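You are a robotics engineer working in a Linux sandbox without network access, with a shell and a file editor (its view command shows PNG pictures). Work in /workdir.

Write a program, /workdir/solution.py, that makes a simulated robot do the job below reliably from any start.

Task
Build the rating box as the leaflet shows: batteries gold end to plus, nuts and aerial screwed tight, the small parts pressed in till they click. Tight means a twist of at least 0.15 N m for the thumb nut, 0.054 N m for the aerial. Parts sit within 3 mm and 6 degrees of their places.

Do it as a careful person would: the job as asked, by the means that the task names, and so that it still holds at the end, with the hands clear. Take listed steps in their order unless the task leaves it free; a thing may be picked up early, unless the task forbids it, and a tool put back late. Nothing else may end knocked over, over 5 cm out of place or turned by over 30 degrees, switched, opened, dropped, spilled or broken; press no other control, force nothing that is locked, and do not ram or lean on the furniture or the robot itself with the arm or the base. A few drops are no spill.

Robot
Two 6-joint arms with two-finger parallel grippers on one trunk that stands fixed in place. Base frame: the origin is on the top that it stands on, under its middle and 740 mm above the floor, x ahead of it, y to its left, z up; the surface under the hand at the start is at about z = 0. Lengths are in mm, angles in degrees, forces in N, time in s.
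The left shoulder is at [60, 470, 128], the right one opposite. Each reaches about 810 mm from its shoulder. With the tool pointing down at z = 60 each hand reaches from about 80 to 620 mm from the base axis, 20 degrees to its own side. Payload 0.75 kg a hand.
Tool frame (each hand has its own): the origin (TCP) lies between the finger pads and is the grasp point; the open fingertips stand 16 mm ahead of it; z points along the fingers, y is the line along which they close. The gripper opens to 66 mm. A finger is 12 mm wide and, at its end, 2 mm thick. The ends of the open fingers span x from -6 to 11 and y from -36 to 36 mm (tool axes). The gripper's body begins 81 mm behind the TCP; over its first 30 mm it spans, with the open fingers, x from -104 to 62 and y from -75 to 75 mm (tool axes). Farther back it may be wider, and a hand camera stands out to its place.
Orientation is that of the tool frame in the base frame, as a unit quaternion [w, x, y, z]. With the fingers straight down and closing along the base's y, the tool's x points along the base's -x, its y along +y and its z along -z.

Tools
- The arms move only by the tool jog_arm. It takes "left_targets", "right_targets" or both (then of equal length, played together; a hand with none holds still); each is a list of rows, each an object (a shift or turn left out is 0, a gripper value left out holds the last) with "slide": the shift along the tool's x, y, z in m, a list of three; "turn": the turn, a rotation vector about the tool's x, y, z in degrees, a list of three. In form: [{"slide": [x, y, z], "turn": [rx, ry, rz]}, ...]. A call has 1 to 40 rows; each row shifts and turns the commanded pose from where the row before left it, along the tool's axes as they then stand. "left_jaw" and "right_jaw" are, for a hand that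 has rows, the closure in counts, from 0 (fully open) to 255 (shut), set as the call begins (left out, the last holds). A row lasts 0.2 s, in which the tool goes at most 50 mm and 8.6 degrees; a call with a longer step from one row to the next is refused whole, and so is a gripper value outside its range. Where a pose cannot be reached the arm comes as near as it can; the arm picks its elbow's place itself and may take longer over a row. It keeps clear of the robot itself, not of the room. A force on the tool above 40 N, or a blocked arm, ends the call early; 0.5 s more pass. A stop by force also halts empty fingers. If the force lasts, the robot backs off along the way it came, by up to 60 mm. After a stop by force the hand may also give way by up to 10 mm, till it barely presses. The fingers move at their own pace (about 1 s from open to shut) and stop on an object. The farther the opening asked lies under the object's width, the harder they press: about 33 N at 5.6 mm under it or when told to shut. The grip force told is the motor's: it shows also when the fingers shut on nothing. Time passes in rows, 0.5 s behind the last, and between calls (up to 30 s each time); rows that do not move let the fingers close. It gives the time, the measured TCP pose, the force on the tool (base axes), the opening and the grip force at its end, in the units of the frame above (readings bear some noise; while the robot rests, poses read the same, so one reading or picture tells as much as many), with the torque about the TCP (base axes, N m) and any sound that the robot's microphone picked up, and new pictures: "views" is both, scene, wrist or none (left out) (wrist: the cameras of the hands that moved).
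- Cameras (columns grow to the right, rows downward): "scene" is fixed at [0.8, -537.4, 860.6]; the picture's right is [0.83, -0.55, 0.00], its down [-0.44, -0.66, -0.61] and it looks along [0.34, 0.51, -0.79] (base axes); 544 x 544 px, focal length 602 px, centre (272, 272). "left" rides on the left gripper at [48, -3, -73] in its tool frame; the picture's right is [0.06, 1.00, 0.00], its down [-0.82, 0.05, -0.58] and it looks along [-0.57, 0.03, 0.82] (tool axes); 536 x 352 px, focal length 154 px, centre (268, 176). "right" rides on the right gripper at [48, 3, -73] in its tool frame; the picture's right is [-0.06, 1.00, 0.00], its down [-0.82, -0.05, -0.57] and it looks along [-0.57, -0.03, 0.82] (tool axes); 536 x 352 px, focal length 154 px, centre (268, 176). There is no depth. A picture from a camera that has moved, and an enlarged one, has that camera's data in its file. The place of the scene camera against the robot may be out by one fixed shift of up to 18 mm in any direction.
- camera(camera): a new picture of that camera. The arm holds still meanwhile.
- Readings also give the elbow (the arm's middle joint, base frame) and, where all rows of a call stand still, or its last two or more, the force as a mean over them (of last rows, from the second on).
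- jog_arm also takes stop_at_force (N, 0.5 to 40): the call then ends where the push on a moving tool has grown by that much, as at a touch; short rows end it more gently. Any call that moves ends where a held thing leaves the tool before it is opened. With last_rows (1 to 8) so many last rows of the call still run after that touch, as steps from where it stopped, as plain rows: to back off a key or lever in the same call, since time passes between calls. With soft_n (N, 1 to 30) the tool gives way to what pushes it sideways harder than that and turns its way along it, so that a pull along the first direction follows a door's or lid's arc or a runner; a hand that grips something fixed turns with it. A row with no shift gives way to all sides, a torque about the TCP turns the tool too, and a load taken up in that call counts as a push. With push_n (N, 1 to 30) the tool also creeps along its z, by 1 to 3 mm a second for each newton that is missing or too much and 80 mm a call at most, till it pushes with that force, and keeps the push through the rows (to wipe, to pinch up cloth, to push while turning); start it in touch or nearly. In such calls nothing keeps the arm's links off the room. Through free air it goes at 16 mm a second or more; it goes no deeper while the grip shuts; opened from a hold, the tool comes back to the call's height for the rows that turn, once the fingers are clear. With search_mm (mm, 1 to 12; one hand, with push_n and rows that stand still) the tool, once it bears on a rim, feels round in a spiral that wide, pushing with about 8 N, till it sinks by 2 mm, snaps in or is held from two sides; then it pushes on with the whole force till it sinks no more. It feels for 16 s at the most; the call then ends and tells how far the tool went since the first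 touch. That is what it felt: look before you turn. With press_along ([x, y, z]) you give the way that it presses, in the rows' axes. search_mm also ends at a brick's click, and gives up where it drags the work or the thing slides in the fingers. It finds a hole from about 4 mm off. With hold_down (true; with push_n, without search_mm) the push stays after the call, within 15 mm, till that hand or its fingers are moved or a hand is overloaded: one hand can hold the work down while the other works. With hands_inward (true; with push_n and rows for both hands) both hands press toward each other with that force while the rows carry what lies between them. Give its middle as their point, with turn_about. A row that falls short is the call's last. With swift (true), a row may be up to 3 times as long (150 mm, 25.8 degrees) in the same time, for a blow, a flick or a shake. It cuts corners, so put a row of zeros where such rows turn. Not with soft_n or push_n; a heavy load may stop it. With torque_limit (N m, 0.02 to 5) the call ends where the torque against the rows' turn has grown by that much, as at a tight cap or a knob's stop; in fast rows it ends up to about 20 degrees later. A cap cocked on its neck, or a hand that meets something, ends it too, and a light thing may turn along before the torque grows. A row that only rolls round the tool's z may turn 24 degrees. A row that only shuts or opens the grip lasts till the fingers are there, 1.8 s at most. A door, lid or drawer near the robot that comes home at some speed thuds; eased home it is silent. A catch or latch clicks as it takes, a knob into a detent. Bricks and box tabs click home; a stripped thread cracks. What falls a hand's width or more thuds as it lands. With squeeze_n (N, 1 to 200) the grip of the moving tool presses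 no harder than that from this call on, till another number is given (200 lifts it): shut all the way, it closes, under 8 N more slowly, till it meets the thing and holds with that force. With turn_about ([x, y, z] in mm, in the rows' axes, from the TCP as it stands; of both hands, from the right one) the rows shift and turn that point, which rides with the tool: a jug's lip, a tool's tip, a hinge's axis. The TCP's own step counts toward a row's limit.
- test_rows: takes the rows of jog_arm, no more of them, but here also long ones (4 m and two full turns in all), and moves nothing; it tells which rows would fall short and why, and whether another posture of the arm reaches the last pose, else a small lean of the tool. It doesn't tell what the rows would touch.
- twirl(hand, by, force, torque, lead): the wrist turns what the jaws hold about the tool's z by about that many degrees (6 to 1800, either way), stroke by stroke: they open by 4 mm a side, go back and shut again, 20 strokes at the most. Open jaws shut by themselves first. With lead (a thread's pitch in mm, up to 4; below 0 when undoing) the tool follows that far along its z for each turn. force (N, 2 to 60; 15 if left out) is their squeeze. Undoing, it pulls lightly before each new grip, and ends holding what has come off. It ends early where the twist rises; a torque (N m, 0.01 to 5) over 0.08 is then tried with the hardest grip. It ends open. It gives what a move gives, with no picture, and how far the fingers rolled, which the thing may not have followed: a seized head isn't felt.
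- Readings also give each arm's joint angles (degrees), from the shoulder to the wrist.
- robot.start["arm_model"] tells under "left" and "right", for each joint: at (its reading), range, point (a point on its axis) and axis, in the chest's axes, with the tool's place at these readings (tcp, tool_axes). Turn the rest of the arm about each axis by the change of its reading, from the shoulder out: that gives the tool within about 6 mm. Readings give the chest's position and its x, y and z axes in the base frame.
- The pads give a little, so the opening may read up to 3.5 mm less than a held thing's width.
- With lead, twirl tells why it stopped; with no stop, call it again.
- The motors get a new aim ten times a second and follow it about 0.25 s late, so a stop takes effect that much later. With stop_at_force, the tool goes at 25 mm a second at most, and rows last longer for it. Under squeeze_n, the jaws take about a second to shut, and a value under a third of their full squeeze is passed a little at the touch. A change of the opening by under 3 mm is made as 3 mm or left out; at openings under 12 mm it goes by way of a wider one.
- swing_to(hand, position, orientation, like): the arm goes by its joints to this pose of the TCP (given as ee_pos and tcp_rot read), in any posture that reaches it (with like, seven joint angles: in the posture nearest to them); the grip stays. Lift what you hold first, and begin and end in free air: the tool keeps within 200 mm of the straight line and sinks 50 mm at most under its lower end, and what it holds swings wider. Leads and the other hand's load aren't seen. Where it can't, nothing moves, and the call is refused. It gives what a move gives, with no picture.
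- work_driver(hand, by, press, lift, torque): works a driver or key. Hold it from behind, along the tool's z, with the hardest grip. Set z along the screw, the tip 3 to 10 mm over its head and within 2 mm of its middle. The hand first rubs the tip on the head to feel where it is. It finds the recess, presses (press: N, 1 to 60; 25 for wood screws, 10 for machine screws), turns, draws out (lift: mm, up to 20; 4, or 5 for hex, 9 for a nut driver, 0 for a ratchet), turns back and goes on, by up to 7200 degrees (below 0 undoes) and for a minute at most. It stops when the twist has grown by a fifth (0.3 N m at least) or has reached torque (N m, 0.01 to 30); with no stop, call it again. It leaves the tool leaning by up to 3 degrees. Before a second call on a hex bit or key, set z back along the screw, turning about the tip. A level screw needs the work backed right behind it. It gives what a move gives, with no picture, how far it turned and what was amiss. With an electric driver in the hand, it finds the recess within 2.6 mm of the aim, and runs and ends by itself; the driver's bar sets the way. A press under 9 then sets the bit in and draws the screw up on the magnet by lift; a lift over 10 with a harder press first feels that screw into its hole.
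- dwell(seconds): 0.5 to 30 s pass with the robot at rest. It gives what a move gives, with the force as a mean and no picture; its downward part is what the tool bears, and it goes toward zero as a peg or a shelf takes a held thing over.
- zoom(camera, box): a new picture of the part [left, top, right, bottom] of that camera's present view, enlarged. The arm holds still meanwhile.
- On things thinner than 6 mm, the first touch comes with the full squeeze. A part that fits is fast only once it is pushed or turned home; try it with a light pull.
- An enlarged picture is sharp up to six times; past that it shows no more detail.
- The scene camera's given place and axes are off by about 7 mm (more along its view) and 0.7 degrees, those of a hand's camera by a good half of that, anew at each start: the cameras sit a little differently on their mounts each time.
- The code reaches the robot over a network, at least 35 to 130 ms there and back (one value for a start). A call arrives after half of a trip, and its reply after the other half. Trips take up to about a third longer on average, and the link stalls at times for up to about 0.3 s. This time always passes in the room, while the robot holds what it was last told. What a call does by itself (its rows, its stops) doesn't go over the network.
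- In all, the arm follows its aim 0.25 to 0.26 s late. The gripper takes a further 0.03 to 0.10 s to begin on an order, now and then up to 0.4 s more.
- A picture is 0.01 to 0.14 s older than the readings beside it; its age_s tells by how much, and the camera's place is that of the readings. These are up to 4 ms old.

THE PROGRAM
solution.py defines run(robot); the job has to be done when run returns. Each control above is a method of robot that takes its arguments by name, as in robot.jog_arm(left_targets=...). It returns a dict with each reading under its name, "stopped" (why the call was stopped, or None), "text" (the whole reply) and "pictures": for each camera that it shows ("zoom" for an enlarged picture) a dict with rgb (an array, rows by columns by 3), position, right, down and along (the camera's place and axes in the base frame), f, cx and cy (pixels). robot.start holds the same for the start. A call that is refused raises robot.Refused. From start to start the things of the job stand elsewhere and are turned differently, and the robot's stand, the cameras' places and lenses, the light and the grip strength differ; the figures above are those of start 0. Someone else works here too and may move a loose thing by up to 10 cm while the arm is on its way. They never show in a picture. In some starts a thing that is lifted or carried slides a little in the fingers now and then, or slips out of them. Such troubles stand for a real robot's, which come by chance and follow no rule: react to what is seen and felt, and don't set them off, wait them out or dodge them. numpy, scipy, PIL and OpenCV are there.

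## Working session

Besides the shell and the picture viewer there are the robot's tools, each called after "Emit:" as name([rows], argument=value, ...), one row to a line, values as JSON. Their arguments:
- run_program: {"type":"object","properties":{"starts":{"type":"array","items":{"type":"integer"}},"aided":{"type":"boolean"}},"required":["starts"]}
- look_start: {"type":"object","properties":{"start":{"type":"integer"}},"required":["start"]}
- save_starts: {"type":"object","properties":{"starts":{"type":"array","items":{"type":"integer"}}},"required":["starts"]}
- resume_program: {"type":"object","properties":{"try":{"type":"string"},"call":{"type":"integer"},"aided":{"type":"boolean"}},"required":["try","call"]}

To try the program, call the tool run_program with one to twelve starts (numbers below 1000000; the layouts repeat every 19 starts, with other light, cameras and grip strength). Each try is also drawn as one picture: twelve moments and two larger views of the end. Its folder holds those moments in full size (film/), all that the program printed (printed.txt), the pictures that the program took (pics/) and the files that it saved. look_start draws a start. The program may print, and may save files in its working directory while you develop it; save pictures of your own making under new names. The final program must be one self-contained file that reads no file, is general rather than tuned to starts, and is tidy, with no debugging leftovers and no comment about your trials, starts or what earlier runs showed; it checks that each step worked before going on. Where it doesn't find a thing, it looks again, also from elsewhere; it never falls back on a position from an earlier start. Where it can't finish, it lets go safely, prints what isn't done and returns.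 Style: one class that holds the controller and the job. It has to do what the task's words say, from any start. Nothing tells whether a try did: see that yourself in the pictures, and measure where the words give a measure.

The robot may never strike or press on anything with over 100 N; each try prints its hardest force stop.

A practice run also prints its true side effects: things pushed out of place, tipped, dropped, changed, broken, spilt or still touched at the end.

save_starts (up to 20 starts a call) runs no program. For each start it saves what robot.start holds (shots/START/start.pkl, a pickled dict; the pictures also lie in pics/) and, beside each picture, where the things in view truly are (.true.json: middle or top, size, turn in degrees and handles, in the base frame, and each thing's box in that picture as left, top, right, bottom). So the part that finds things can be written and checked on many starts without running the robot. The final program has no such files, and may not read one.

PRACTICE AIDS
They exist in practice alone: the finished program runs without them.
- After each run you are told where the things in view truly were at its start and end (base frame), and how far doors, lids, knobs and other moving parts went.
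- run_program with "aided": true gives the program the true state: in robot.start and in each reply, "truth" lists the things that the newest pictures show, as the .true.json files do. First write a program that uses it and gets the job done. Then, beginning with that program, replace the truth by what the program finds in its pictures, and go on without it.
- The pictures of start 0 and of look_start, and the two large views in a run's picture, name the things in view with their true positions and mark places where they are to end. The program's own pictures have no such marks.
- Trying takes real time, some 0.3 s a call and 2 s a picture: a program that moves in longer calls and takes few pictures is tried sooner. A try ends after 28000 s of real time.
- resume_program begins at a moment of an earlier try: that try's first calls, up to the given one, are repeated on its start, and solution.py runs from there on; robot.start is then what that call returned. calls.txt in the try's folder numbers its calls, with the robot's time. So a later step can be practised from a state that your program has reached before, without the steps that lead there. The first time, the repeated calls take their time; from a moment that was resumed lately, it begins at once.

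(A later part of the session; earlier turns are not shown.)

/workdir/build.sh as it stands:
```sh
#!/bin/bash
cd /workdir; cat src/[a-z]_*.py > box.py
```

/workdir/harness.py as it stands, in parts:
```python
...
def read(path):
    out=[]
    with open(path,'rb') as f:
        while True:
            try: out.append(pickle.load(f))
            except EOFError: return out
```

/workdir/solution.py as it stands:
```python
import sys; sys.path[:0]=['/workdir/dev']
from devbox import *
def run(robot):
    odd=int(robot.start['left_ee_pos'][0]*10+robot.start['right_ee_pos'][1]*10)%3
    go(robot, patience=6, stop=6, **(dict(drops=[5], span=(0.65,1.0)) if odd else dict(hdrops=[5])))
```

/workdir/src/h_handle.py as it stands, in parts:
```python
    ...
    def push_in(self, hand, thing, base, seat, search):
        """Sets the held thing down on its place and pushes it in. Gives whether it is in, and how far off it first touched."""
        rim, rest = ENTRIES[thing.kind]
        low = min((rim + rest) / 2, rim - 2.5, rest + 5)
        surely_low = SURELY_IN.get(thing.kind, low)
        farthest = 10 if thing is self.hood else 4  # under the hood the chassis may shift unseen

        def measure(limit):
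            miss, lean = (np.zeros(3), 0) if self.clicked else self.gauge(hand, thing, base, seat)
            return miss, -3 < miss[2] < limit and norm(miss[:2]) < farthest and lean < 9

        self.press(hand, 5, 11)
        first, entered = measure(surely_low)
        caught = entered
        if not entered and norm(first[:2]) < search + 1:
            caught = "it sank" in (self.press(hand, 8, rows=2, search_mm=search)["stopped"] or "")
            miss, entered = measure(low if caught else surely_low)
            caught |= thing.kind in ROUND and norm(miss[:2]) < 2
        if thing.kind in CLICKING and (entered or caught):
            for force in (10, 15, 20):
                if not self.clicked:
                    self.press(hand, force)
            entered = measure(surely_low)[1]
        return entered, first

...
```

```bash
cd /workdir; cp -r src src_bak9; python - <<'E'
p='src/h_handle.py'; s=open(p).read()
a="""            entered = measure(surely_low)[1]
        return entered, first"""
b="""            entered = self.clicked if thing.kind == "radio" else measure(surely_low)[1]  # the radio hides its own plug
        return entered, first"""
assert s.count(a)==1; open(p,'w').write(s.replace(a,b))
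E
./build.sh; cat src/d_class.py src/e_motion.py
```

```text
# ---------------------------------------------------------------- the controller and the job

JOINT_ERROR = (0.4, 0.4, 0.4, 2.5, 2.5, 2.5)
JOINT_PLAY = np.array([0.08, 0.12, 0.12, 0.6, 0.6, 0.4])
JOINT_GIVE = (0.0, 0.08, 0.12, 1.2, 1.2, 0.0)
BASE_ERROR = (4.0, 4.0, 2.5)
MOUNT_ERROR = (3.5, 3.0, 4.5, 0.3, 0.3, 0.3)
JUST_SET = (0.5, 0.5, 2.0, 2.0, 2.0, 1.0)  # how far from its seat a small part may be when it is let go
LYING_LOOSE = (1, 1, 1, 2, 2, 2)  # how far a part that lies loose on the box may be from where it was measured
LYING_FLAT, LYING_ANYHOW = (8, 8, 0.7, 1.5, 1.5, 5), (8, 8, 7, 10, 10, 10)  # how far a stray thing may be from a guess
STANDOFF = 42.0  # above a grip, where the hand stops to look
JAW_SLACK = 12.0
STOPOVER_COST = 4.0
FINGER_BOX = [134, 100, 402, 276]
OVERVIEW_BOX = [148, 0, 388, 158]
VIEWS = (  # x, y to the hand's own side, yaw, pitch; the second round looks behind the tall things
    ((250, 120, 0, 0), (310, 120, 0, -25), (310, 370, 0, -25), (250, 370, 0, 0), (190, 300, 0, 10), (160, 120, 0, 10)),
    ((400, 330, -90, -10), (420, 200, -90, -25), (420, 400, -45, -20), (280, 250, -90, -10), (180, 230, -90, -10), (230, 330, 90, 0)))


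class RatingBox:
    """Keeps one joint estimate of the arms' errors and the things' poses, and does the job with it."""

    def __init__(self, robot):
        self.robot = robot
        self.covariance = np.zeros((0, 0))
        self.arms = {hand: self.new_arm(hand) for hand in SIDE}
        self.things = [self.new_thing(kind) for kind in KINDS]
        self.chassis, self.hood, self.board = self.things[:3]
        self.fixtures = [(SHAPES["mast"], pose())] + [(SHAPES["arm base"], pose(*at[:2])) for at in SHOULDER.values()]
        self.clutter = np.ones(GRID_SIZE, bool)
        self.begun, self.rehearsal = [], None
        self.clicked = self.box_adrift = False

    def new_slot(self, deviations):
        first = len(self.covariance)
        self.covariance = block_diag(self.covariance, np.diag(np.square(deviations)))
        return slice(first, len(self.covariance))

    def new_thing(self, kind):
        return SimpleNamespace(kind=kind, shape=SHAPES[kind], parent=None, pose=None, slot=self.new_slot(np.zeros(6)),
                               last_pose=pose(x=300), fell=False, lay=pose(), decoys=[], attempts=[], cover=[],
                               fitted=False, seen_from=None)

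    def new_arm(self, hand):
        start = self.robot.start
        q = read_joints(hand, start)
        mount = inverse(tool_at(hand, q)) @ camera_pose(start["pictures"][hand])
        return SimpleNamespace(
            q=q, aim=q - SAG * weight_torques(hand, q), lead=np.zeros(6), opening=start[hand + "_opening"],
            force=np.zeros(3), torque=np.zeros(3), load=None, errors=np.zeros(21), given_mount=mount, seen_at=q, red_gain=1.0,
            focus=start["pictures"][hand]["f"], size=np.array(start["pictures"][hand]["rgb"].shape[1::-1]),
            slot=self.new_slot(np.concatenate([JOINT_ERROR, JOINT_PLAY, JOINT_GIVE, BASE_ERROR])),
            camera=SimpleNamespace(parent=hand, pose=mount, slot=self.new_slot(MOUNT_ERROR)))

    # ------------------------------------------------------------ the estimate

    def bend(self, hand, q):
        """How far the joints truly are from these readings."""
        errors = self.arms[hand].errors
        return errors[:6] + errors[6:12] + errors[12:18] * weight_torques(hand, q)

    def locate(self, frame):
        """The true pose of a hand, camera or thing, and how it moves with each estimated error."""
        effects = np.zeros((6, len(self.covariance)))
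        if frame is None:
            return np.eye(4), effects
        if isinstance(frame, str):
            arm = self.arms[frame]
            q = arm.q + self.bend(frame, arm.q)
            joints = joint_effects(frame, q)
            effects[:, arm.slot] = np.hstack([joints, joints, joints * weight_torques(frame, arm.q), np.eye(6, 3)])
            return shifted(tool_at(frame, q), *arm.errors[18:]), effects
        parent, effects = self.locate(frame.parent)
        placed = parent @ frame.pose
        effects = levered(effects, placed[:3, 3] - parent[:3, 3])
        effects[:, frame.slot] += np.kron(np.eye(2), parent[:3, :3])
        return placed, effects

    def where(self, frame):
        return self.locate(frame)[0]

    def holder(self, thing):
        return thing.parent if isinstance(thing.parent, str) else None

    def root(self, thing):
        """The thing at the bottom of the assembly that this one belongs to."""
        return thing if thing.parent is None or self.holder(thing) else self.root(thing.parent)

    def known(self):
        return [thing for thing in self.things if self.root(thing).pose is not None]

    def put(self, thing, parent, placed, deviations):
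        """Starts a new estimate of a thing's pose in its parent's frame."""
        thing.parent, thing.pose = parent, placed
        self.pin(thing.slot)
        self.loosen(thing, deviations)

    def pin(self, slot):
        self.covariance[slot] = 0
        self.covariance[:, slot] = 0

    def loosen(self, thing, deviations, pivot=(0, 0, 0)):
        """Allows for a thing having shifted, and turned about this point of it."""
        changes = levered(np.diag(deviations), thing.pose[:3, :3] @ np.negative(pivot))
        self.covariance[thing.slot, thing.slot] += changes @ changes.T

    def rattle(self, hand, kept):
        """Forgets all but this share of where the joints lie within their play."""
        arm = self.arms[hand]
        play = slice(arm.slot.start + 6, arm.slot.start + 12)
        arm.errors[6:12] *= kept
        self.covariance[play] *= kept
        self.covariance[:, play] *= kept
        self.covariance[play, play] += np.diag((1 - kept ** 2) * JOINT_PLAY ** 2)

    def snapshot(self):
        frames = self.known() + [arm.camera for arm in self.arms.values()]
        return self.covariance.copy(), [(frame, frame.pose) for frame in frames], [arm.errors.copy() for arm in self.arms.values()]

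    def restore(self, snapshot):
        covariance, frames, errors = snapshot
        self.covariance = covariance.copy()
        for frame, placed in frames:
            if frame.pose is not None:
                frame.pose = placed
        for arm, each in zip(self.arms.values(), errors):
            arm.errors = each.copy()

    def against_camera(self, picture, frame):
        """A frame's pose, and its movement relative to the picture's camera for each estimated error."""
        picture.camera, camera_effects = self.locate(self.arms[picture.hand].camera)
        placed, effects = self.locate(frame)
        return placed, effects - levered(camera_effects, placed[:3, 3] - picture.camera[:3, 3])

    def absorb(self, effects, fit, floor, final=True):
        """Takes an edge fit into the estimate; floor is the covariance that no fit gets below."""
        damping = np.linalg.inv(np.eye(6) + fit.certainty @ floor)
        certainty, evidence = damping @ fit.certainty, damping @ fit.evidence
        shared = self.covariance @ effects.T
        gain = shared @ np.linalg.inv(np.eye(6) + certainty @ effects @ shared)
        change = gain @ evidence
        for arm in self.arms.values():
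            arm.errors += change[arm.slot]
        for frame in self.known() + [arm.camera for arm in self.arms.values()]:
            frame.pose = displaced(frame.pose, change[frame.slot])
        if final:
            covariance = self.covariance - gain @ certainty @ shared.T
            self.covariance = (covariance + covariance.T) / 2

    # ------------------------------------------------------------ seeing

    def develop(self, hand, shot):
        """Turns a hand camera's shot into a picture to measure in."""
        arm = self.arms[hand]
        self.rattle(hand, math.exp(-norm(arm.q - arm.seen_at) / 150 - 0.002))
        arm.seen_at = arm.q
        rgb = cv2.GaussianBlur(shot["rgb"] * np.float32([arm.red_gain, 1, 1]), (0, 0), 0.8)
        picture = SimpleNamespace(hand=hand, rgb=rgb, focus=shot["f"], centre=np.array([shot["cx"], shot["cy"]]) - 0.5,
                                  q=arm.q, camera=arm.camera.pose, free=np.ones(rgb.shape[:2], bool))
        for side in (-1, 1):
            blot(picture.free, picture, finger_slices(arm.opening, side, (16, -44)), 1 + picture.focus / 150)
            blot(picture.free, picture, finger_root(arm.opening, side), 4)
        picture.camera = self.where(arm.camera)
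        picture.colours = colour_maps(rgb, picture.free, picture.camera[2, 3] < 250)
        return picture

    def measure_mount(self, pictures):
        """Finds where a camera sits on its hand, from pictures of the fingers at different openings."""
        camera = self.arms[pictures[0][0].hand].camera
        shifts = np.mgrid[-14:14.1:1.4, -11.2:11.3:1.4, -16.8:16.9:1.4].reshape(3, -1).T
        contrast = 0
        for picture, opening in pictures:
            picture.camera, picture.free[:] = camera.pose, True
            lines = finger_edges(opening)[::2]
            normals = edge_offsets(picture, lines[:, :3], lines[:, 3:6], 1)[0]
            normals *= np.sign(((project(picture, lines[:, :3]) - project(picture, finger_core(lines, opening))) * normals)
                               .sum(1, keepdims=True))
            pixels = project(picture, lines[:, :3] - shifts[:, None])
            light = np.log(picture.rgb.mean(2) + 10)
            outside, inside = (light[pixel_at(light, pixels + 4 * way * normals)[:2]] for way in (1, -1))
            contrast = contrast + np.clip(outside - inside, -0.5, 0.5).mean(1)
        self.put(camera, camera.parent, shifted(camera.pose, *shifts[contrast.argmax()]), MOUNT_ERROR)
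        for reach, (picture, opening) in [(5, pictures[0]), (5, pictures[1])] * 2 + [(2, each) for each in pictures]:
            tool, effects = self.against_camera(picture, picture.hand)
            fit = fit_edges(picture, placed_edges(tool, finger_edges(opening)), tool[:3, 3],
                            effects @ self.covariance @ effects.T, np.zeros(6), np.linspace(reach, 1.8, 4))
            self.absorb(effects, fit, np.diag(np.square([0.08, 0.08, 0.08, 0.15, 0.15, 0.15])), final=reach == 2)
        return fit.share > 0.6

    def blocked(self, picture, points, thing, placed):
        """Which of these points on a thing in this pose lie behind another thing, or behind the other hand's fingers."""
        eye = picture.camera[:3, 3]
        covered = np.zeros(len(points), bool)
        pixels = project(picture, points)
        others = [other for other in self.known() if other is not thing and not (thing.fitted and other is thing.parent)]
        for shape, at in [(other.shape, self.where(other)) for other in others] + [(thing.cover, placed)]:
            if shape:
                box = project(picture, carry(at, corners(*bounds(shape))))
                if (box.max(0) > pixels.min(0)).all() and (box.min(0) < pixels.max(0)).all():
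                    covered |= hidden(shape, carry(inverse(at), points), carry(inverse(at), eye))
        return covered

    def surround(self, picture, thing):
        """How well each pixel would do as the ground round a thing."""
        own = picture.colours[COLOURS.index(OWN_COLOUR[thing.kind])]
        blends_in = thing.parent is self.hood and OWN_COLOUR[thing.kind] == OWN_COLOUR["hood"]
        return np.maximum(picture.colours[-1], 0.7) * (1 - own * (not blends_in))

    def edges_of(self, picture, thing, placed, change):
        """The edges of a thing that the picture would show after this displacement, at its pose before it."""
        moved = displaced(placed, change)
        eye = picture.camera[:3, 3]
        edges = outline(thing.shape, carry(inverse(moved), eye), min(4.0 * norm(placed[:3, 3] - eye) / picture.focus, 3.0))
        edges = edges[in_view(picture, carry(moved, edges[:, :3]))]
        if len(edges):
            edges = edges[~self.blocked(picture, carry(moved, edges[:, :3]), thing, moved)]
        return placed_edges(placed, edges)

    def match(self, picture, thing, placed, spread, tries, least):
        """Looks for a thing near a pose, by its colours and then its edges.

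        Gives None if less than this share of it is in view, and else the best fit, with a score for its colours.
        """
        pattern = pattern_in(picture, thing.shape, placed)
        if pattern is None:
            return None
        clear = ~self.blocked(picture, pattern.points, thing, placed)
        if pattern.weights[clear & in_view(picture, pattern.points)].sum() < least:
            return None
        pattern = SimpleNamespace(points=pattern.points[clear], colours=pattern.colours[clear],
                                  weights=pattern.weights[clear] / pattern.weights[clear].sum())
        origin, surround, chance = placed[:3, 3], self.surround(picture, thing), np.random.default_rng(0)
        reach = np.clip(2.0 * picture.focus / norm(origin - picture.camera[:3, 3]), 3, 10)
        scale = root_of(spread)
        best = SimpleNamespace(merit=-1.0, score=0.0, share=0.0)
        for attempt in range(tries):
            if attempt % 4 == 0:
                start, score = best_change(picture, pattern, origin, spread, surround, chance)
                edges = self.edges_of(picture, thing, placed, start)
            else:
                start = (attempt > 1) * (best.change + scale @ chance.normal(0, 0.4, 6))
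            if (score < (0.5 if tries > 1 else 0.56) and not self.holder(thing)) or len(edges) < 12:
                return best
            fit = fit_edges(picture, edges, origin, spread, start, np.linspace(reach * (1 - attempt % 2 / 2) + 0.5, 1.8, 5))
            points = carry(displaced(placed, fit.change) @ inverse(placed), pattern.points)
            fit.seen = pattern.weights @ in_view(picture, points)
            fit.score = 0.5 + (likeness(picture, pattern, points, surround) - 0.5) / max(fit.seen, 0.3)
            fit.merit = fit.score + fit.share - 0.004 * norm(np.linalg.pinv(scale, 1e-4) @ fit.change) ** 2
            best = max(best, fit, key=lambda each: each.merit)
        edges = self.edges_of(picture, thing, placed, best.change)
        if len(edges) >= 12:
            vars(best).update(vars(fit_edges(picture, edges, origin, spread, best.change, (2.5, 1.8, 1.8))))
        return best

    def track(self, picture, thing, least=0.3):
        """Measures a thing that should be in the picture.

        Gives the share of its edges that fit, 0 if it is not there, or None if too little of it shows.
        """
        before = self.snapshot()
        for last in (False, True):
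            placed, effects = self.against_camera(picture, thing)
            fit = self.match(picture, thing, placed, effects @ self.covariance @ effects.T, 16, least)
            if fit is None or fit.share < (0.42 if fit.score > 0.6 else 0.6 if self.holder(thing) else 0.78):
                self.restore(before)
                return fit and 0.0
            sight = placed[:3, 3] - picture.camera[:3, 3]
            floor = np.diag(np.square([0.12] * 3 + [math.degrees(0.35 / fit.extent) + 0.03] * 3))
            floor[:3, :3] += np.outer(sight, sight) * (0.5 * norm(sight) / picture.focus / fit.extent + (0.15 if thing.cover else 0.006)) ** 2
            final = last or (norm(fit.change[:3]) < 5 and norm(fit.change[3:]) < 2)
            self.absorb(effects, fit, floor, final)
            if final:
                picture.camera = self.where(self.arms[picture.hand].camera)
                return fit.share

    def open_table(self, picture, but=None):
        """The pixels that neither the robot nor a known thing covers."""
        allowed = picture.free.copy()
        for shape, placed in self.fixtures + [(thing.shape, self.where(thing)) for thing in self.known() if thing is not but]:
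            for solid in shape[:3]:
                top = min(solid.high[2], max(picture.camera[2, 3] - 120, 60))
                blot(allowed, picture, carry(placed, rim_points(solid, top)), 0)
        return allowed

    def levels(self, picture):
        """The heights at which a stray thing may lie, each with the pixels that would show it there."""
        found = [(0.0, self.open_table(picture))]
        for base in [self.hood] if self.hood.fitted else [self.hood, self.chassis] + [self.board] * self.board.fitted:
            if self.root(base).pose is not None and not self.holder(base):
                top = carry(self.where(base), corners(base.shape[0].low, base.shape[0].high)[1::2])
                beside = picture.free.copy()
                blot(beside, picture, top + (0, 0, 10), 0)
                found.append((top[:, 2].mean(), picture.free & ~beside))
        return found

    def spot(self, picture, thing, rests, allowed, tries=1):
        """Where on the table the picture may show this thing: (score, pose), the best first."""
        found = []
        for rest in rests:
            for guess, deviations in table_guesses(picture, thing.kind, rest, allowed, self.surround(picture, thing)):
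                self.put(thing, None, guess, (300, 300, 0, 0, 0, 0))
                effects = self.against_camera(picture, thing)[1]
                spread = effects @ self.covariance @ effects.T
                sideways = np.eye(6)[[0, 1, 5]]
                spread -= spread @ sideways.T @ np.linalg.solve(sideways @ spread @ sideways.T + 1e-3 * np.eye(3), sideways @ spread)
                spread += np.diag(np.square(deviations))
                fit = self.match(picture, thing, guess, spread, tries, 0.35)
                if fit is not None and fit.score > 0.6:
                    flat = displaced(guess, fit.change * (1, 1, 0, 0, 0, 1))
                    edges = 0.3 if tries == 1 else 0.6
                    found.append((((1 - edges) * fit.score + edges * fit.share) * (0.9 + 0.1 * fit.seen), flat))
                thing.pose = None
        return sorted(found, key=lambda each: -each[0])

    # ------------------------------------------------------------ moving

    def take_in(self, reply):
        """Keeps a reply's readings and what was heard, and notices when a held thing is gone."""
        for hand, arm in self.arms.items():
            arm.q, arm.opening = read_joints(hand, reply), reply[hand + "_opening"]
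            arm.force, arm.torque = np.array(reply[hand + "_wrist_force"]), np.array(reply[hand + "_wrist_torque"])
        heard = str(reply.get("heard"))
        self.clicked = (self.clicked or "snap" in heard) and "pop" not in heard
        for hand, arm in self.arms.items():
            thing = arm.load
            if thing is not None and (arm.opening < 3 or f"({hand} hand): the held thing left" in str(reply["stopped"])):
                self.lose(thing, fell=True)
                raise RuntimeError(f"the {thing.kind} slipped out of the fingers")
        return reply

    def joints_for(self, hand, tool, near=None):
        """The readings at which the tool truly has this pose."""
        q = joints_at(hand, shifted(tool, *-self.arms[hand].errors[18:]), near)
        if q is None:
            raise RuntimeError("a pose is out of reach")
        return q - self.bend(hand, q)

    def anchor(self, hand, trust=1.0):
        """Reckons from the readings what the arm is being told, when it touches nothing."""
        self.arms[hand].aim = self.arms[hand].aim + trust * (self.bearing(hand) - self.arms[hand].aim)

    def aims_along(self, hand, path):
        """What to tell the joints so that, despite weight and friction, they pass these readings."""
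        arm = self.arms[hand]
        aims = []
        for before, q in zip([arm.q] + path, path):
            arm.lead = np.clip(arm.lead + (q - before) / 0.25, -1, 1)
            aims.append(q - SAG * weight_torques(hand, q) + FRICTION * arm.lead)
        return aims

    def send(self, hand, aims, pace=45.0, rest=1, opening=None, **options):
        """Commands an arm through these aims, at so many mm a row."""
        arm = self.arms[hand]
        rows = []
        for aim in aims:
            rows += rows_between(hand, arm.aim, aim, pace)
            arm.aim = aim
        rows += [{}] * rest
        if opening is not None:
            options[hand + "_jaw"] = jaw_counts(opening)
        for first in range(0, len(rows), 40):
            reply = self.take_in(self.robot.jog_arm(**{hand + "_targets": rows[first:first + 40]}, **options))
            if reply["stopped"]:
                break
        return reply

    def drift(self, hand, aims, trust=1.0, **options):
        """Commands an arm through these aims in free air."""
        reply = self.send(hand, aims, **options)
        self.anchor(hand, trust)
        if reply["stopped"]:
            raise RuntimeError(f"the {hand} arm was stopped: {reply['stopped']}")

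    def glide(self, hand, path, **options):
        """Moves through free air along these readings."""
        self.drift(hand, self.aims_along(hand, path), **options)

    def line_to(self, hand, tool):
        """Readings along a straight way to a pose."""
        start = self.where(hand)
        change = np.concatenate([tool[:3, 3] - start[:3, 3], turn_of(tool[:3, :3] @ start[:3, :3].T)])
        count = 1 + int(norm(change[:3]) / 25 + norm(change[3:]) / 8)
        return [self.joints_for(hand, displaced(start, change * (step + 1) / count), self.arms[hand].q) for step in range(count)]

    def rise(self, hand, by, **options):
        goal = shifted(self.where(hand), z=by)
        for _ in range(3):
            self.glide(hand, self.line_to(hand, goal), **options)
            if (goal - self.where(hand))[2, 3] < 4 + by / 8:
                return

    def set_jaws(self, hand, opening, **options):
        return self.send(hand, [], opening=opening, **options)

    def settle(self, hand, tool, within=0.9, reach=10.0, **options):
        """Comes down onto a pose from above, again and again till it is there. A turn counts as it does at this reach."""
        arm = self.arms[hand]
        for attempt in range(14):
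            goal, above = (self.joints_for(hand, shifted(tool, z=lift), arm.q) for lift in (0, 10))
            arm.lead = np.clip((goal - above) / 0.25, -1, 1)
            top, end = (q - SAG * weight_torques(hand, q) for q in (above, goal))
            shake = [top - FRICTION * (arm.lead - swing * (1 - np.abs(arm.lead))) for swing in (2.2, 2.2, -1.6, -1.6, 1.05, 1.05)]
            self.drift(hand, shake + [end + FRICTION * arm.lead], trust=0.7 if attempt else 1.0, pace=8, **options)
            now = self.where(hand)
            miss = np.append((now - tool)[:3, 3] * (1, 1, 0.3), math.radians(turn_of(now @ inverse(tool))[2]) * reach)
            if norm(miss) < within * (1 + attempt / 12):
                return
            if arm.force[2] > 20:
                raise RuntimeError(f"the {hand} hand has come down on something")
        if norm(miss) > 8:
            raise RuntimeError(f"the {hand} hand does not get to its place")

    def bearing(self, hand, force=(0, 0, 0), torque=(0, 0, 0)):
        """What the joints have to be told for the tool to bear this load where it stands."""
        arm = self.arms[hand]
        effects = joint_effects(hand, arm.q)
        loads = np.degrees(effects[:3]).T @ force / 1000 + effects[3:].T @ torque
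        return arm.q - SAG * weight_torques(hand, arm.q) + FRICTION * arm.lead - GIVE * loads

    def press(self, hand, force, rows=8, **options):
        """Pushes down with this force. Before a firm push the joints are told how far they will give, so that it bears straight."""
        arm = self.arms[hand]
        aims = [self.bearing(hand, (0, 0, force))] if force >= 10 else []
        down = -tool_at(hand, (aims + [arm.aim])[0])[2, :3]
        reply = self.send(hand, aims, pace=3, rest=rows, push_n=force, press_along=down.tolist(), **options)
        if reply["stopped"] or "search_mm" in options:
            arm.aim = self.bearing(hand, arm.force, arm.torque)
        else:
            told, felt = (tool_at(hand, q) for q in (arm.aim, self.bearing(hand, (0, 0, max(arm.force[2], 0)))))
            arm.aim = joints_at(hand, shifted(told, z=(felt - told)[2, 3]), arm.aim)
        return reply

    def relax(self, hand, keep=0.0):
        """Aims the arm at where it stands, so that it presses down with only this force and stays there when friction stops holding it."""
        arm = self.arms[hand]
        arm.lead = np.zeros(6)
        for _ in range(3):
            self.send(hand, [self.bearing(hand, (0, 0, keep))], pace=10, rest=2)
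            if norm(arm.force - (0, 0, keep)) < 4 + keep / 2:
                return
            arm.aim = self.bearing(hand, arm.force, arm.torque)

    def roll(self, hand, by, step, opening, **options):
        """Sets the fingers, and then rolls the wrist by so many degrees a row. Gives whether it was stopped."""
        arm = self.arms[hand]
        count = math.ceil(abs(by) / step)
        rows = [{}] * 2 + [{"turn": [0, 0, by / count]} for _ in range(count)]
        reply = self.take_in(self.robot.jog_arm(**{hand + "_targets": rows, hand + "_jaw": jaw_counts(opening)}, **options))
        arm.aim = arm.q if reply["stopped"] else arm.aim - (0, 0, 0, 0, 0, SIDE[hand] * by)
        return bool(reply["stopped"])

    def room(self, but=()):
        """Height maps of all that stands on the table, widened by each of GAPS."""
        standing = [thing for thing in self.known() if not self.holder(self.root(thing)) and all(thing is not each for each in but)]
        heights = height_map(self.fixtures + [(thing.shape, self.where(thing)) for thing in standing])
        return [widened(heights, gap) for gap in GAPS]

    def body(self, opening, load=None, grip=None):
        """Points on a hand and what it holds, in the tool's frame, and the headroom that each needs."""
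        points = gripper_points(opening)
        margins = 0.1 * (FINGERTIP - points[:, 2])
        if load is not None:
            points = np.vstack([points, carry(grip, bulk_of(load.shape))])
        return points, np.concatenate([margins, np.zeros(len(points) - len(margins))])

    def travel(self, hand, tool, **options):
        """Goes to a pose in free air, over whatever stands in between."""
        arm = self.arms[hand]
        goal = self.joints_for(hand, tool)
        room = self.room()
        points, margins = self.body(arm.opening, arm.load, arm.load and arm.load.pose)

        def gap(one, two, headroom):
            steps = np.linspace(one, two, 3 + int(np.abs(two - one).max() / 1.5))
            clouds = np.array([carry(shifted(tool_at(hand, q + self.bend(hand, q)), *arm.errors[18:]), points) for q in steps])
            return clearance(room, clouds, margins + headroom).min()

        ways = []
        for back, fold in ((0, 0), (4, 0), (8, 0), (14, 3), (20, 8), (28, 20), (36, 36)):
            ends = [np.clip(q + (0, -back, fold, 0, back - fold, 0), JOINT_LOW, JOINT_HIGH) for q in (arm.q, goal)]
            merit = min(gap(*ends, 22), 14 + 5 * min(gap(arm.q, ends[0], 0), gap(ends[1], goal, 0), 2))
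            ways.append((merit - 0.05 * back, ends + [goal] if back else [goal]))
            if merit == GAPS[-1]:
                break
        self.glide(hand, max(ways, key=lambda way: way[0])[1], **options)

    def park(self, hand):
        side = SIDE[hand]
        goal = pointing_down(230, side * 430, 250)
        if norm((self.where(hand) - goal)[:3, 3]) > 40:
            self.travel(hand, goal)
```

```bash
cd /workdir; cat src/f_survey.py src/g_plan.py
```

```text
    # ------------------------------------------------------------ looking round

    def shoot(self, hand, box=None):
        reply = self.robot.zoom(camera=hand, box=box) if box else self.robot.camera(camera=hand)
        return self.develop(hand, next(iter(reply["pictures"].values())))

    def look_at(self, hand, points, margin=8.0, zoom=3.0):
        """An enlarged picture that holds these points with so many mm round them."""
        arm = self.arms[hand]
        whole = SimpleNamespace(camera=self.where(arm.camera), focus=arm.focus, centre=arm.size / 2)
        pixels = np.clip(project(whole, np.vstack([points + shift for shift in corners((-margin,) * 3, (margin,) * 3)])), 0, arm.size)
        size = arm.size * np.clip((np.ptp(pixels, axis=0) / arm.size).max(), 1 / zoom, 1)
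        corner = np.clip((pixels.min(0) + pixels.max(0) - size) / 2, 0, arm.size - size)
        return self.shoot(hand, np.rint([*corner, *(corner + size)]).astype(int).tolist())

    def calibrate(self, hand):
        """Measures where the hand's camera sits, over a plain part of the table."""
        arm = self.arms[hand]
        for x, y, yaw in ((200, 400, 0), (300, 420, -60), (280, 280, 50)):
            self.travel(hand, pointing_down(x, SIDE[hand] * y, 260, SIDE[hand] * yaw))
            pictures = []
            for opening in (10, FULL_OPENING):
                self.set_jaws(hand, opening, rest=3)
                pictures.append((self.shoot(hand, FINGER_BOX), arm.opening))
            arm.camera.pose = arm.given_mount
            if self.measure_mount(pictures):
                arm.red_gain = red_gain(pictures[1][0].rgb[:150, 130:-130])
                return
        raise RuntimeError(f"the {hand} camera does not show the fingers clearly")

    def overview(self, hand, x, y, yaw, pitch):
        """Takes a picture from high up and measures the large things in it."""
        self.travel(hand, pointing_down(x, SIDE[hand] * y, 270, SIDE[hand] * yaw, pitch))
        picture = self.shoot(hand, OVERVIEW_BOX)
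        if self.box_adrift:
            before = self.snapshot()
            self.loosen(self.chassis, (45, 45, 0, 0, 0, 10))
            if self.track(picture, self.hood if self.hood.fitted else self.chassis, 0.7):
                self.box_adrift = False
            else:
                self.restore(before)
            return picture
        for thing in (self.chassis, self.hood):
            if thing.pose is None:
                found = self.spot(picture, thing, laid_out(thing.kind), self.open_table(picture))
                if found and found[0][0] > 0.76:
                    self.put(thing, None, found[0][1], on_table(thing.kind, 30, 5))
            if thing.pose is not None and not self.holder(thing):
                self.track(picture, thing)
        return picture

    def recalled(self, pictures):
        """Goes through earlier pictures, with the estimate put back to the posture in which each was taken."""
        for picture in pictures:
            arm = self.arms[picture.hand]
            now, arm.q = arm.q, picture.q
            self.rattle(picture.hand, 0)
            picture.camera = self.where(arm.camera)
            yield picture
            arm.q = now
            self.rattle(picture.hand, 0)

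    def sightings(self, pictures, wanted, astray, tries):
        """Where the pictures, taken together, show the wanted things: (score, kind, pose), the best first."""
        seen = []
        for picture in self.recalled(pictures):
            picture.levels = self.levels(picture)[:None if astray else 1]
            for kind, thing in {thing.kind: thing for thing in wanted}.items():
                for level, (height, allowed) in enumerate(picture.levels):
                    rests = any_rest(kind) if astray else laid_out(kind)
                    rests = [shifted(resting(kind, rest), z=height) for rest in rests] if level else rests
                    seen += [SimpleNamespace(kind=kind, score=score, pose=placed, centre=middle_of(thing.shape, placed), level=level, picture=picture)
                             for score, placed in self.spot(picture, thing, rests, allowed, tries)]
        ranked = []
        for one in seen:
            alike = [other for other in seen if other.kind == one.kind and norm(other.centre - one.centre) < 24
                     and norm(other.pose[2] - one.pose[2]) < 0.1]
            scores = []
            for picture in pictures:
                allowed = picture.levels[one.level][1]
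                rows, columns, inside = pixel_at(allowed, project(picture, one.centre + corners((-12, -12, 0), (12, 12, 0))))
                near = [other.score for other in alike if other.picture is picture]
                if near or (inside & allowed[rows, columns]).all():
                    scores.append(max(near, default=0.55))
            doubts = sum(norm(one.centre - decoy) < 20 for thing in wanted for decoy in thing.decoys)
            ranked.append((0.5 * one.score + 0.5 * np.mean(scores) - 0.05 * doubts, one.kind, one.pose))
        return sorted(ranked, key=lambda each: -each[0])

    def taken(self, thing, placed, astray):
        """Whether another thing is in this place already."""
        centre = middle_of(thing.shape, placed)[None]
        return any(distance_to(other.shape, carry(inverse(self.where(other)), centre))[0] < (16 if not astray else 3 if other.kind in LARGE else 6)
                   for other in self.known() if other is not thing)

    def sort_out(self, pictures, wanted, astray=False):
        """Gives each wanted thing the free place at which the pictures show it best."""
        for score, kind, placed in self.sightings(pictures, wanted, astray, 1):
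            thing = next((each for each in wanted if each.kind == kind and each.pose is None), None)
            if thing is not None and score > (0.55 if kind == "hood" else 0.7) and not self.taken(thing, placed, astray):
                self.put(thing, None, placed, on_table(kind, 8, 5))
        for picture in self.recalled(pictures):
            for thing in wanted:
                if thing.pose is not None and not astray:
                    self.track(picture, thing, 0.7)

    def map_table(self, pictures):
        """Notes where the table is not plain, and finds the leaflet by the part of it that it covers."""
        points = grid_points()
        plain, bare, paper = np.zeros((3, *GRID_SIZE), bool)
        for picture in self.recalled(pictures):
            allowed = self.open_table(picture)
            rough = cv2.morphologyEx(np.log(picture.rgb.mean(2) + 10), cv2.MORPH_GRADIENT, np.ones((5, 5))) > 0.14
            rows, columns, inside = pixel_at(allowed, project(picture, points))
            wood, pale = (inside & (allowed & (picture.colours[COLOURS.index(name)] > 0.3))[rows, columns] for name in ("wood", "pale"))
            plain |= widened((~wood | rough[rows, columns]).astype(np.uint8), 6) == 0
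            bare |= wood & ~pale
            paper |= pale
        self.clutter = ~plain
        foot = leaflet_foot(np.where(bare, -1.0, paper))
        if foot is not None:
            self.fixtures.append((SHAPES["leaflet"], foot @ pose(ry=-LEAFLET_LEAN)))

    def survey(self):
        """Finds all the things on the table."""
        pictures = []
        mapped = False
        for views in VIEWS:
            for hand in SIDE:
                pictures += [self.overview(hand, *view) for view in views]
                self.park(hand)
            if self.chassis.pose is None or self.hood.pose is None:
                continue
            if not mapped:
                self.map_table(pictures)
                mapped = True
            self.sort_out(pictures, [thing for thing in self.things if thing.pose is None])
            if len(self.known()) == len(self.things):
                break
        if not mapped:
            raise RuntimeError("the chassis or the hood is nowhere to be seen")
        for thing in self.known():
            if thing.kind not in ON_HOLDERS:
                self.clutter &= widened(height_map([(thing.shape, thing.pose)]), 24 if thing is self.hood else 16) == 0

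    def lose(self, thing, fell=False):
        """Forgets where a thing is, but for the pose at which to begin looking for it."""
        thing.last_pose, thing.fell = self.where(thing), fell
        for arm in self.arms.values():
            if arm.load is thing:
                arm.load = None
        thing.parent = thing.pose = None

    def close_views(self, thing):
        """Pictures of a thing's place from near by and from two sides."""
        centre, size = middle_of(thing.shape, thing.pose), np.ptp(bounds(thing.shape), axis=0).max()
        room, body = self.room(), self.body(FULL_OPENING)
        views = [(hand, pitch, pointing_down(*centre, yaw, pitch) @ pose(x=-12, z=-55 - size / 5))
                 for hand in SIDE for yaw in range(0, 360, 30) for pitch in PITCHES]
        pictures = []
        for wanted in (0, -32):
            cost, hand, tool = cheapest((self.strain(hand, tool, room, body) + abs(pitch - wanted) / 4, hand, tool) for hand, pitch, tool in views)
            if math.isfinite(cost):
                self.park(OTHER[hand])
                self.travel(hand, tool, opening=FULL_OPENING)
                pictures.append(self.look_at(hand, np.array([centre, centre * (1, 1, 0)]), 15 + size / 2))
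        return pictures

    def weigh(self, pictures, thing):
        """Measures a thing in these pictures. Gives how well they show it then."""
        if not any([self.track(picture, thing, 0.5) for picture in self.recalled(pictures)]) or self.taken(thing, thing.pose, True):
            return 0.0
        merits = []
        for picture in self.recalled(pictures):
            placed, effects = self.against_camera(picture, thing)
            fit = self.match(picture, thing, placed, effects @ self.covariance @ effects.T, 3, 0.3)
            merits.append(0.7 if fit is None else (fit.score + fit.share) / 2)
        return np.mean(merits)

    def examine(self, thing, falls=()):
        """Finds out how a thing lies: flat on the table, or else anyhow near one of these poses or on the box. Gives whether it is there."""
        centre = middle_of(thing.shape, thing.pose)
        pictures = self.close_views(thing)
        thing.pose = None
        heights, flat, askew = self.room()[0], [], {}
        for rank, (score, _, placed) in enumerate(self.sightings(pictures, [thing], True, 8)):
            middle = middle_of(thing.shape, placed)
            near = norm((middle - centre)[:2]) < 45 and not self.taken(thing, placed, True)
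            if near and heights[cells_of(middle)] == 0 and score > 0.7:
                flat.append(placed)
            elif thing is self.hood:  # it may bridge other things, where no level guess fits it well
                askew.setdefault(min(rank, 5), placed)
            elif near and heights[cells_of(middle)] > 0 and score > 0.6:
                askew.setdefault(round(3 * placed[2, 2]), placed)
        before, options = self.snapshot(), [(-0.76 if thing is self.hood else -0.66, None)]
        for placed, deviations, handicap in ([(each, LYING_FLAT, 0) for each in flat[:1]]
                                             + [(each, LYING_ANYHOW, 0.05) for each in [*askew.values(), *falls]]):
            self.put(thing, None, placed, deviations)
            options.append((handicap - self.weigh(pictures, thing), self.snapshot()))
            self.restore(before)
        best = cheapest(options)[1]
        if best is None:
            thing.pose = None
            thing.decoys += [centre] * (not falls)
            return False
        self.restore(best)
        return True

    def look_below(self, thing):
        """Looks for a thing right under where it fell from. Gives whether it is there."""
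        middle = middle_of(thing.shape, thing.last_pose)
        lowest = resting(thing.kind, thing.last_pose)[2, 3]
        highest = min(thing.last_pose[2, 3], lowest + self.room()[3][cells_of(middle)] + 14)
        falls = [shifted(thing.last_pose, z=height - thing.last_pose[2, 3]) for height in np.arange(max(highest, lowest), lowest - 6, -12)]
        self.put(thing, None, falls[0], LYING_ANYHOW)
        return self.examine(thing, falls)

    def find(self, thing):
        """Looks for a thing all over the table and the box, first where it last was."""
        def distance(choice):
            hand, (x, y, yaw, pitch) = choice
            middle = carry(pointing_down(x, SIDE[hand] * y, 0, SIDE[hand] * yaw), (5 * pitch - 30, 0, 0))
            return norm(middle[:2] - thing.last_pose[:2, 3]) + abs(yaw)

        fell, thing.fell = thing.fell, False
        if fell and self.look_below(thing):
            return
        pictures = []
        for hand, view in sorted(((hand, view) for hand in SIDE for views in VIEWS for view in views), key=distance):
            self.park(OTHER[hand])
            pictures.append(self.overview(hand, *view))
            if thing.pose is not None and not self.box_adrift:
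                return
            if thing is not self.chassis and len(pictures) % 3 == 0:
                self.sort_out(pictures[-6:], [thing], True)
                if thing.pose is not None and self.examine(thing):
                    return
        thing.decoys, thing.fell = [], thing.kind in ("hood", "board")
        raise RuntimeError(f"the {thing.kind} is nowhere to be seen")

    # ------------------------------------------------------------ choosing how to carry a thing

    def strain(self, hand, tool, room, body):
        """How awkward a tool pose and the way down to it are; infinite if they cannot be had."""
        if tool[2, 2] > -0.5:
            return math.inf
        postures = [joints_at(hand, shifted(tool, *-self.arms[hand].errors[18:] + (0, 0, lift))) for lift in (0, STANDOFF + 10)]
        if any(q is None for q in postures):
            return math.inf
        slack = np.minimum(postures - JOINT_LOW * (1, 1, 1, 1, 0, 1), JOINT_HIGH - postures).min(0) - (5, 3, 4, 10, 18, 12)
        cloud = carry(tool, body[0])
        gap = clearance(room, cloud, body[1])
        if slack.min() < 0 or gap < 0:
            return math.inf
        lean = math.degrees(math.acos(min(-tool[2, 2], 1)))
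        tight = np.square(ramp(slack, np.array([20, 10, 30, 40, 25, 40]), 0)) @ (1, 1, 5, 1, 1, 1)
        grazing = self.clutter[cells_of(cloud[(cloud[:, 2] < 30) & (body[0][:, 2] < -40)])].any()
        return (lean / 25) ** 2 + tight + 12 / (2 + gap) + 15 * grazing + 0.001 * abs(postures[0][5]) + 0.004 * abs(postures[0][3])

    def takes(self, thing, placed, room):
        """The best way to take a thing that lies in this pose, for each hand and grip."""
        bodies, best = {}, {}
        for name, drawback, spun, tool in grips_of(thing.kind, placed):
            grip = inverse(spun) @ tool
            if name not in bodies:
                bodies[name] = self.body(width_of(thing.kind, grip) + JAW_SLACK)
            palm = bodies[name][0][bodies[name][0][:, 2] < -50]
            for hand in SIDE:
                failures = sum(hand == tried and np.vdot(tool[:3, :3], turned) > 2.9 for tried, turned in thing.attempts)
                cost = drawback + failures ** 2 + self.strain(hand, tool, room, bodies[name])
                if cost < best.get((hand, name), (math.inf,))[0] and distance_to(thing.shape, carry(grip, palm)).min() > 8:
                    best[hand, name] = (cost, hand, spun, grip)
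        return sorted(best.values(), key=lambda take: take[0])

    def placing(self, thing, hand, grip, target, room):
        """How awkward it is to bring a thing that is held so to a target, and the best pose for it there."""
        body = self.body(width_of(thing.kind, grip) + JAW_SLACK / 2)
        return cheapest((self.strain(hand, goal @ grip, room, body) if abs((goal @ grip)[2, 1]) < 0.35 else math.inf, goal)
                        for goal in variants(thing.kind, target))

    def stopovers(self, thing, seat, room):
        """Poses on free table at which a thing might be put down on its way."""
        here = self.where(thing)
        spots = np.mgrid[90:531:10, -400:401:10, 0:1].reshape(3, -1).T
        hands = [min(SHOULDER.values(), key=lambda shoulder: norm(shoulder - each[:3, 3])) for each in (here, seat)]
        reach = np.array([np.linalg.norm((spots - shoulder)[:, :2], axis=1) for shoulder in hands])
        effort = (np.abs(reach - 380) ** 3).sum(0) + 1000 * np.linalg.norm(spots - here[:3, 3], axis=1)
        margin = 8 if thing.kind == "hood" else 24
        low, high = bounds(thing.shape)
        footprint = np.mgrid[tuple(slice(one - margin, two + margin, 9j if two - one < 99 else 50j) for one, two in zip(low, high))]
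        taken = self.clutter | (room[2] > 0)
        found = []
        for rest in safe_rests(thing.kind, thing.lay if self.holder(thing) else here):
            covered = 4 * np.unique(np.rint(carry(rest, footprint.reshape(3, -1).T)[:, :2] / 4), axis=0)
            free = ~taken[cells_of(spots[:, None, :2] + covered)].any(1)
            chosen = []
            for index in np.flatnonzero(free)[np.argsort(effort[free])]:
                if all(norm(spots[index] - spots[other]) > 30 + 5 * len(chosen) for other in chosen):
                    chosen.append(index)
                    if len(chosen) == (14 if stands(thing.kind, rest) else 3 if thing is self.hood else 7):
                        break
            found += [pose(*spots[index]) @ rest for index in chosen]
        return found + [thing.lay] * (thing is self.board and bool(self.holder(thing)))

    def plan(self, thing, seat):
        """The next move on the easiest way to a thing's seat. A move with no goal passes the thing to the other hand."""
        room, here = self.room(but=(thing,)), self.where(thing)
        stops = functools.cache(lambda: self.stopovers(thing, seat, room))
        ways = {}

        def from_hand(hand, grip, spare):
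            """The cost, the next goal and whether that is the seat, with so many stopovers to spare."""
            key = hand, spare, (grip.round(1) + 0.0).tobytes()
            if key not in ways:
                cost, goal = self.placing(thing, hand, grip, seat, room)
                best = math.inf if thing.kind in THREADS and grip[2, 2] > -0.995 else cost, goal, True
                if thing.kind in PASSABLE and grip[2, 2] > 0.8:
                    cost = 10 * (1 - grip[2, 2]) + from_hand(OTHER[hand], upright_grip(thing.kind), spare)[0]
                    best = cheapest([best, (STOPOVER_COST + cost, None, False)])
                for index, stop in enumerate(stops() if spare else ()):
                    cost, goal = self.placing(thing, hand, grip, stop, room)
                    if STOPOVER_COST + cost < best[0]:
                        best = cheapest([best, (STOPOVER_COST + cost + from_stop(index, spare - 1), goal, False)])
                ways[key] = best
            return ways[key]

        @functools.cache
        def from_stop(index, spare):
            return first_move(self.takes(thing, stops()[index], room), spare).cost

        def first_move(takes, spare):
            best = SimpleNamespace(cost=math.inf)
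            for cost, hand, spun, grip in takes:
                if cost < best.cost:
                    onward, goal, final = from_hand(hand, grip, spare)
                    if cost + onward < best.cost:
                        best = SimpleNamespace(cost=cost + onward, hand=hand, start=spun, grip=grip, goal=goal, final=final)
            return best

        takes = [(0.0, thing.parent, here, inverse(thing.pose))] if self.holder(thing) else self.takes(thing, here, room)
        for spare, limit in enumerate((8, 25, math.inf)):
            move = first_move(takes, spare)
            if move.cost < limit:
                return move
        raise RuntimeError(f"no hand can bring the {thing.kind} to its place")

    def meeting(self, giver, held, grips):
        """A pose in mid-air for a thing held so, and the one of these grips for the other hand, with both cameras looking down."""
        def merit(choice):
            tools = {giver: choice[0] @ held, OTHER[giver]: choice[0] @ choice[1]}
            postures = [joints_at(hand, tool) for hand, tool in tools.items()]
            if any(q is None for q in postures):
                return -math.inf
            slack = np.minimum(postures - JOINT_LOW * (1, 1, 1, 1, 0, 1), JOINT_HIGH - postures) * (1, 1, 1, 0.5, 1, 0.5)
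            return slack.min() + 5 * sum(tool[2, 0] for tool in tools.values())

        places = [pose(x, 0, 230, rx=90 * SIDE[giver]) @ pose(rz=roll) for x in (250, 270, 290) for roll in range(0, 360, 15)]
        return max(((placed, grip) for placed in places for grip in grips), key=merit)
```

```bash
cd /workdir; ./build.sh; cp box.py solution.py; cp box.py /tmp/box_064.py; python -c "import solution; print('ok')"; python -m pyflakes solution.py 2>&1 | head; grep -n "open(\|pickle\|truth" solution.py
```

```text
ok
python3.13: No module named pyflakes
```

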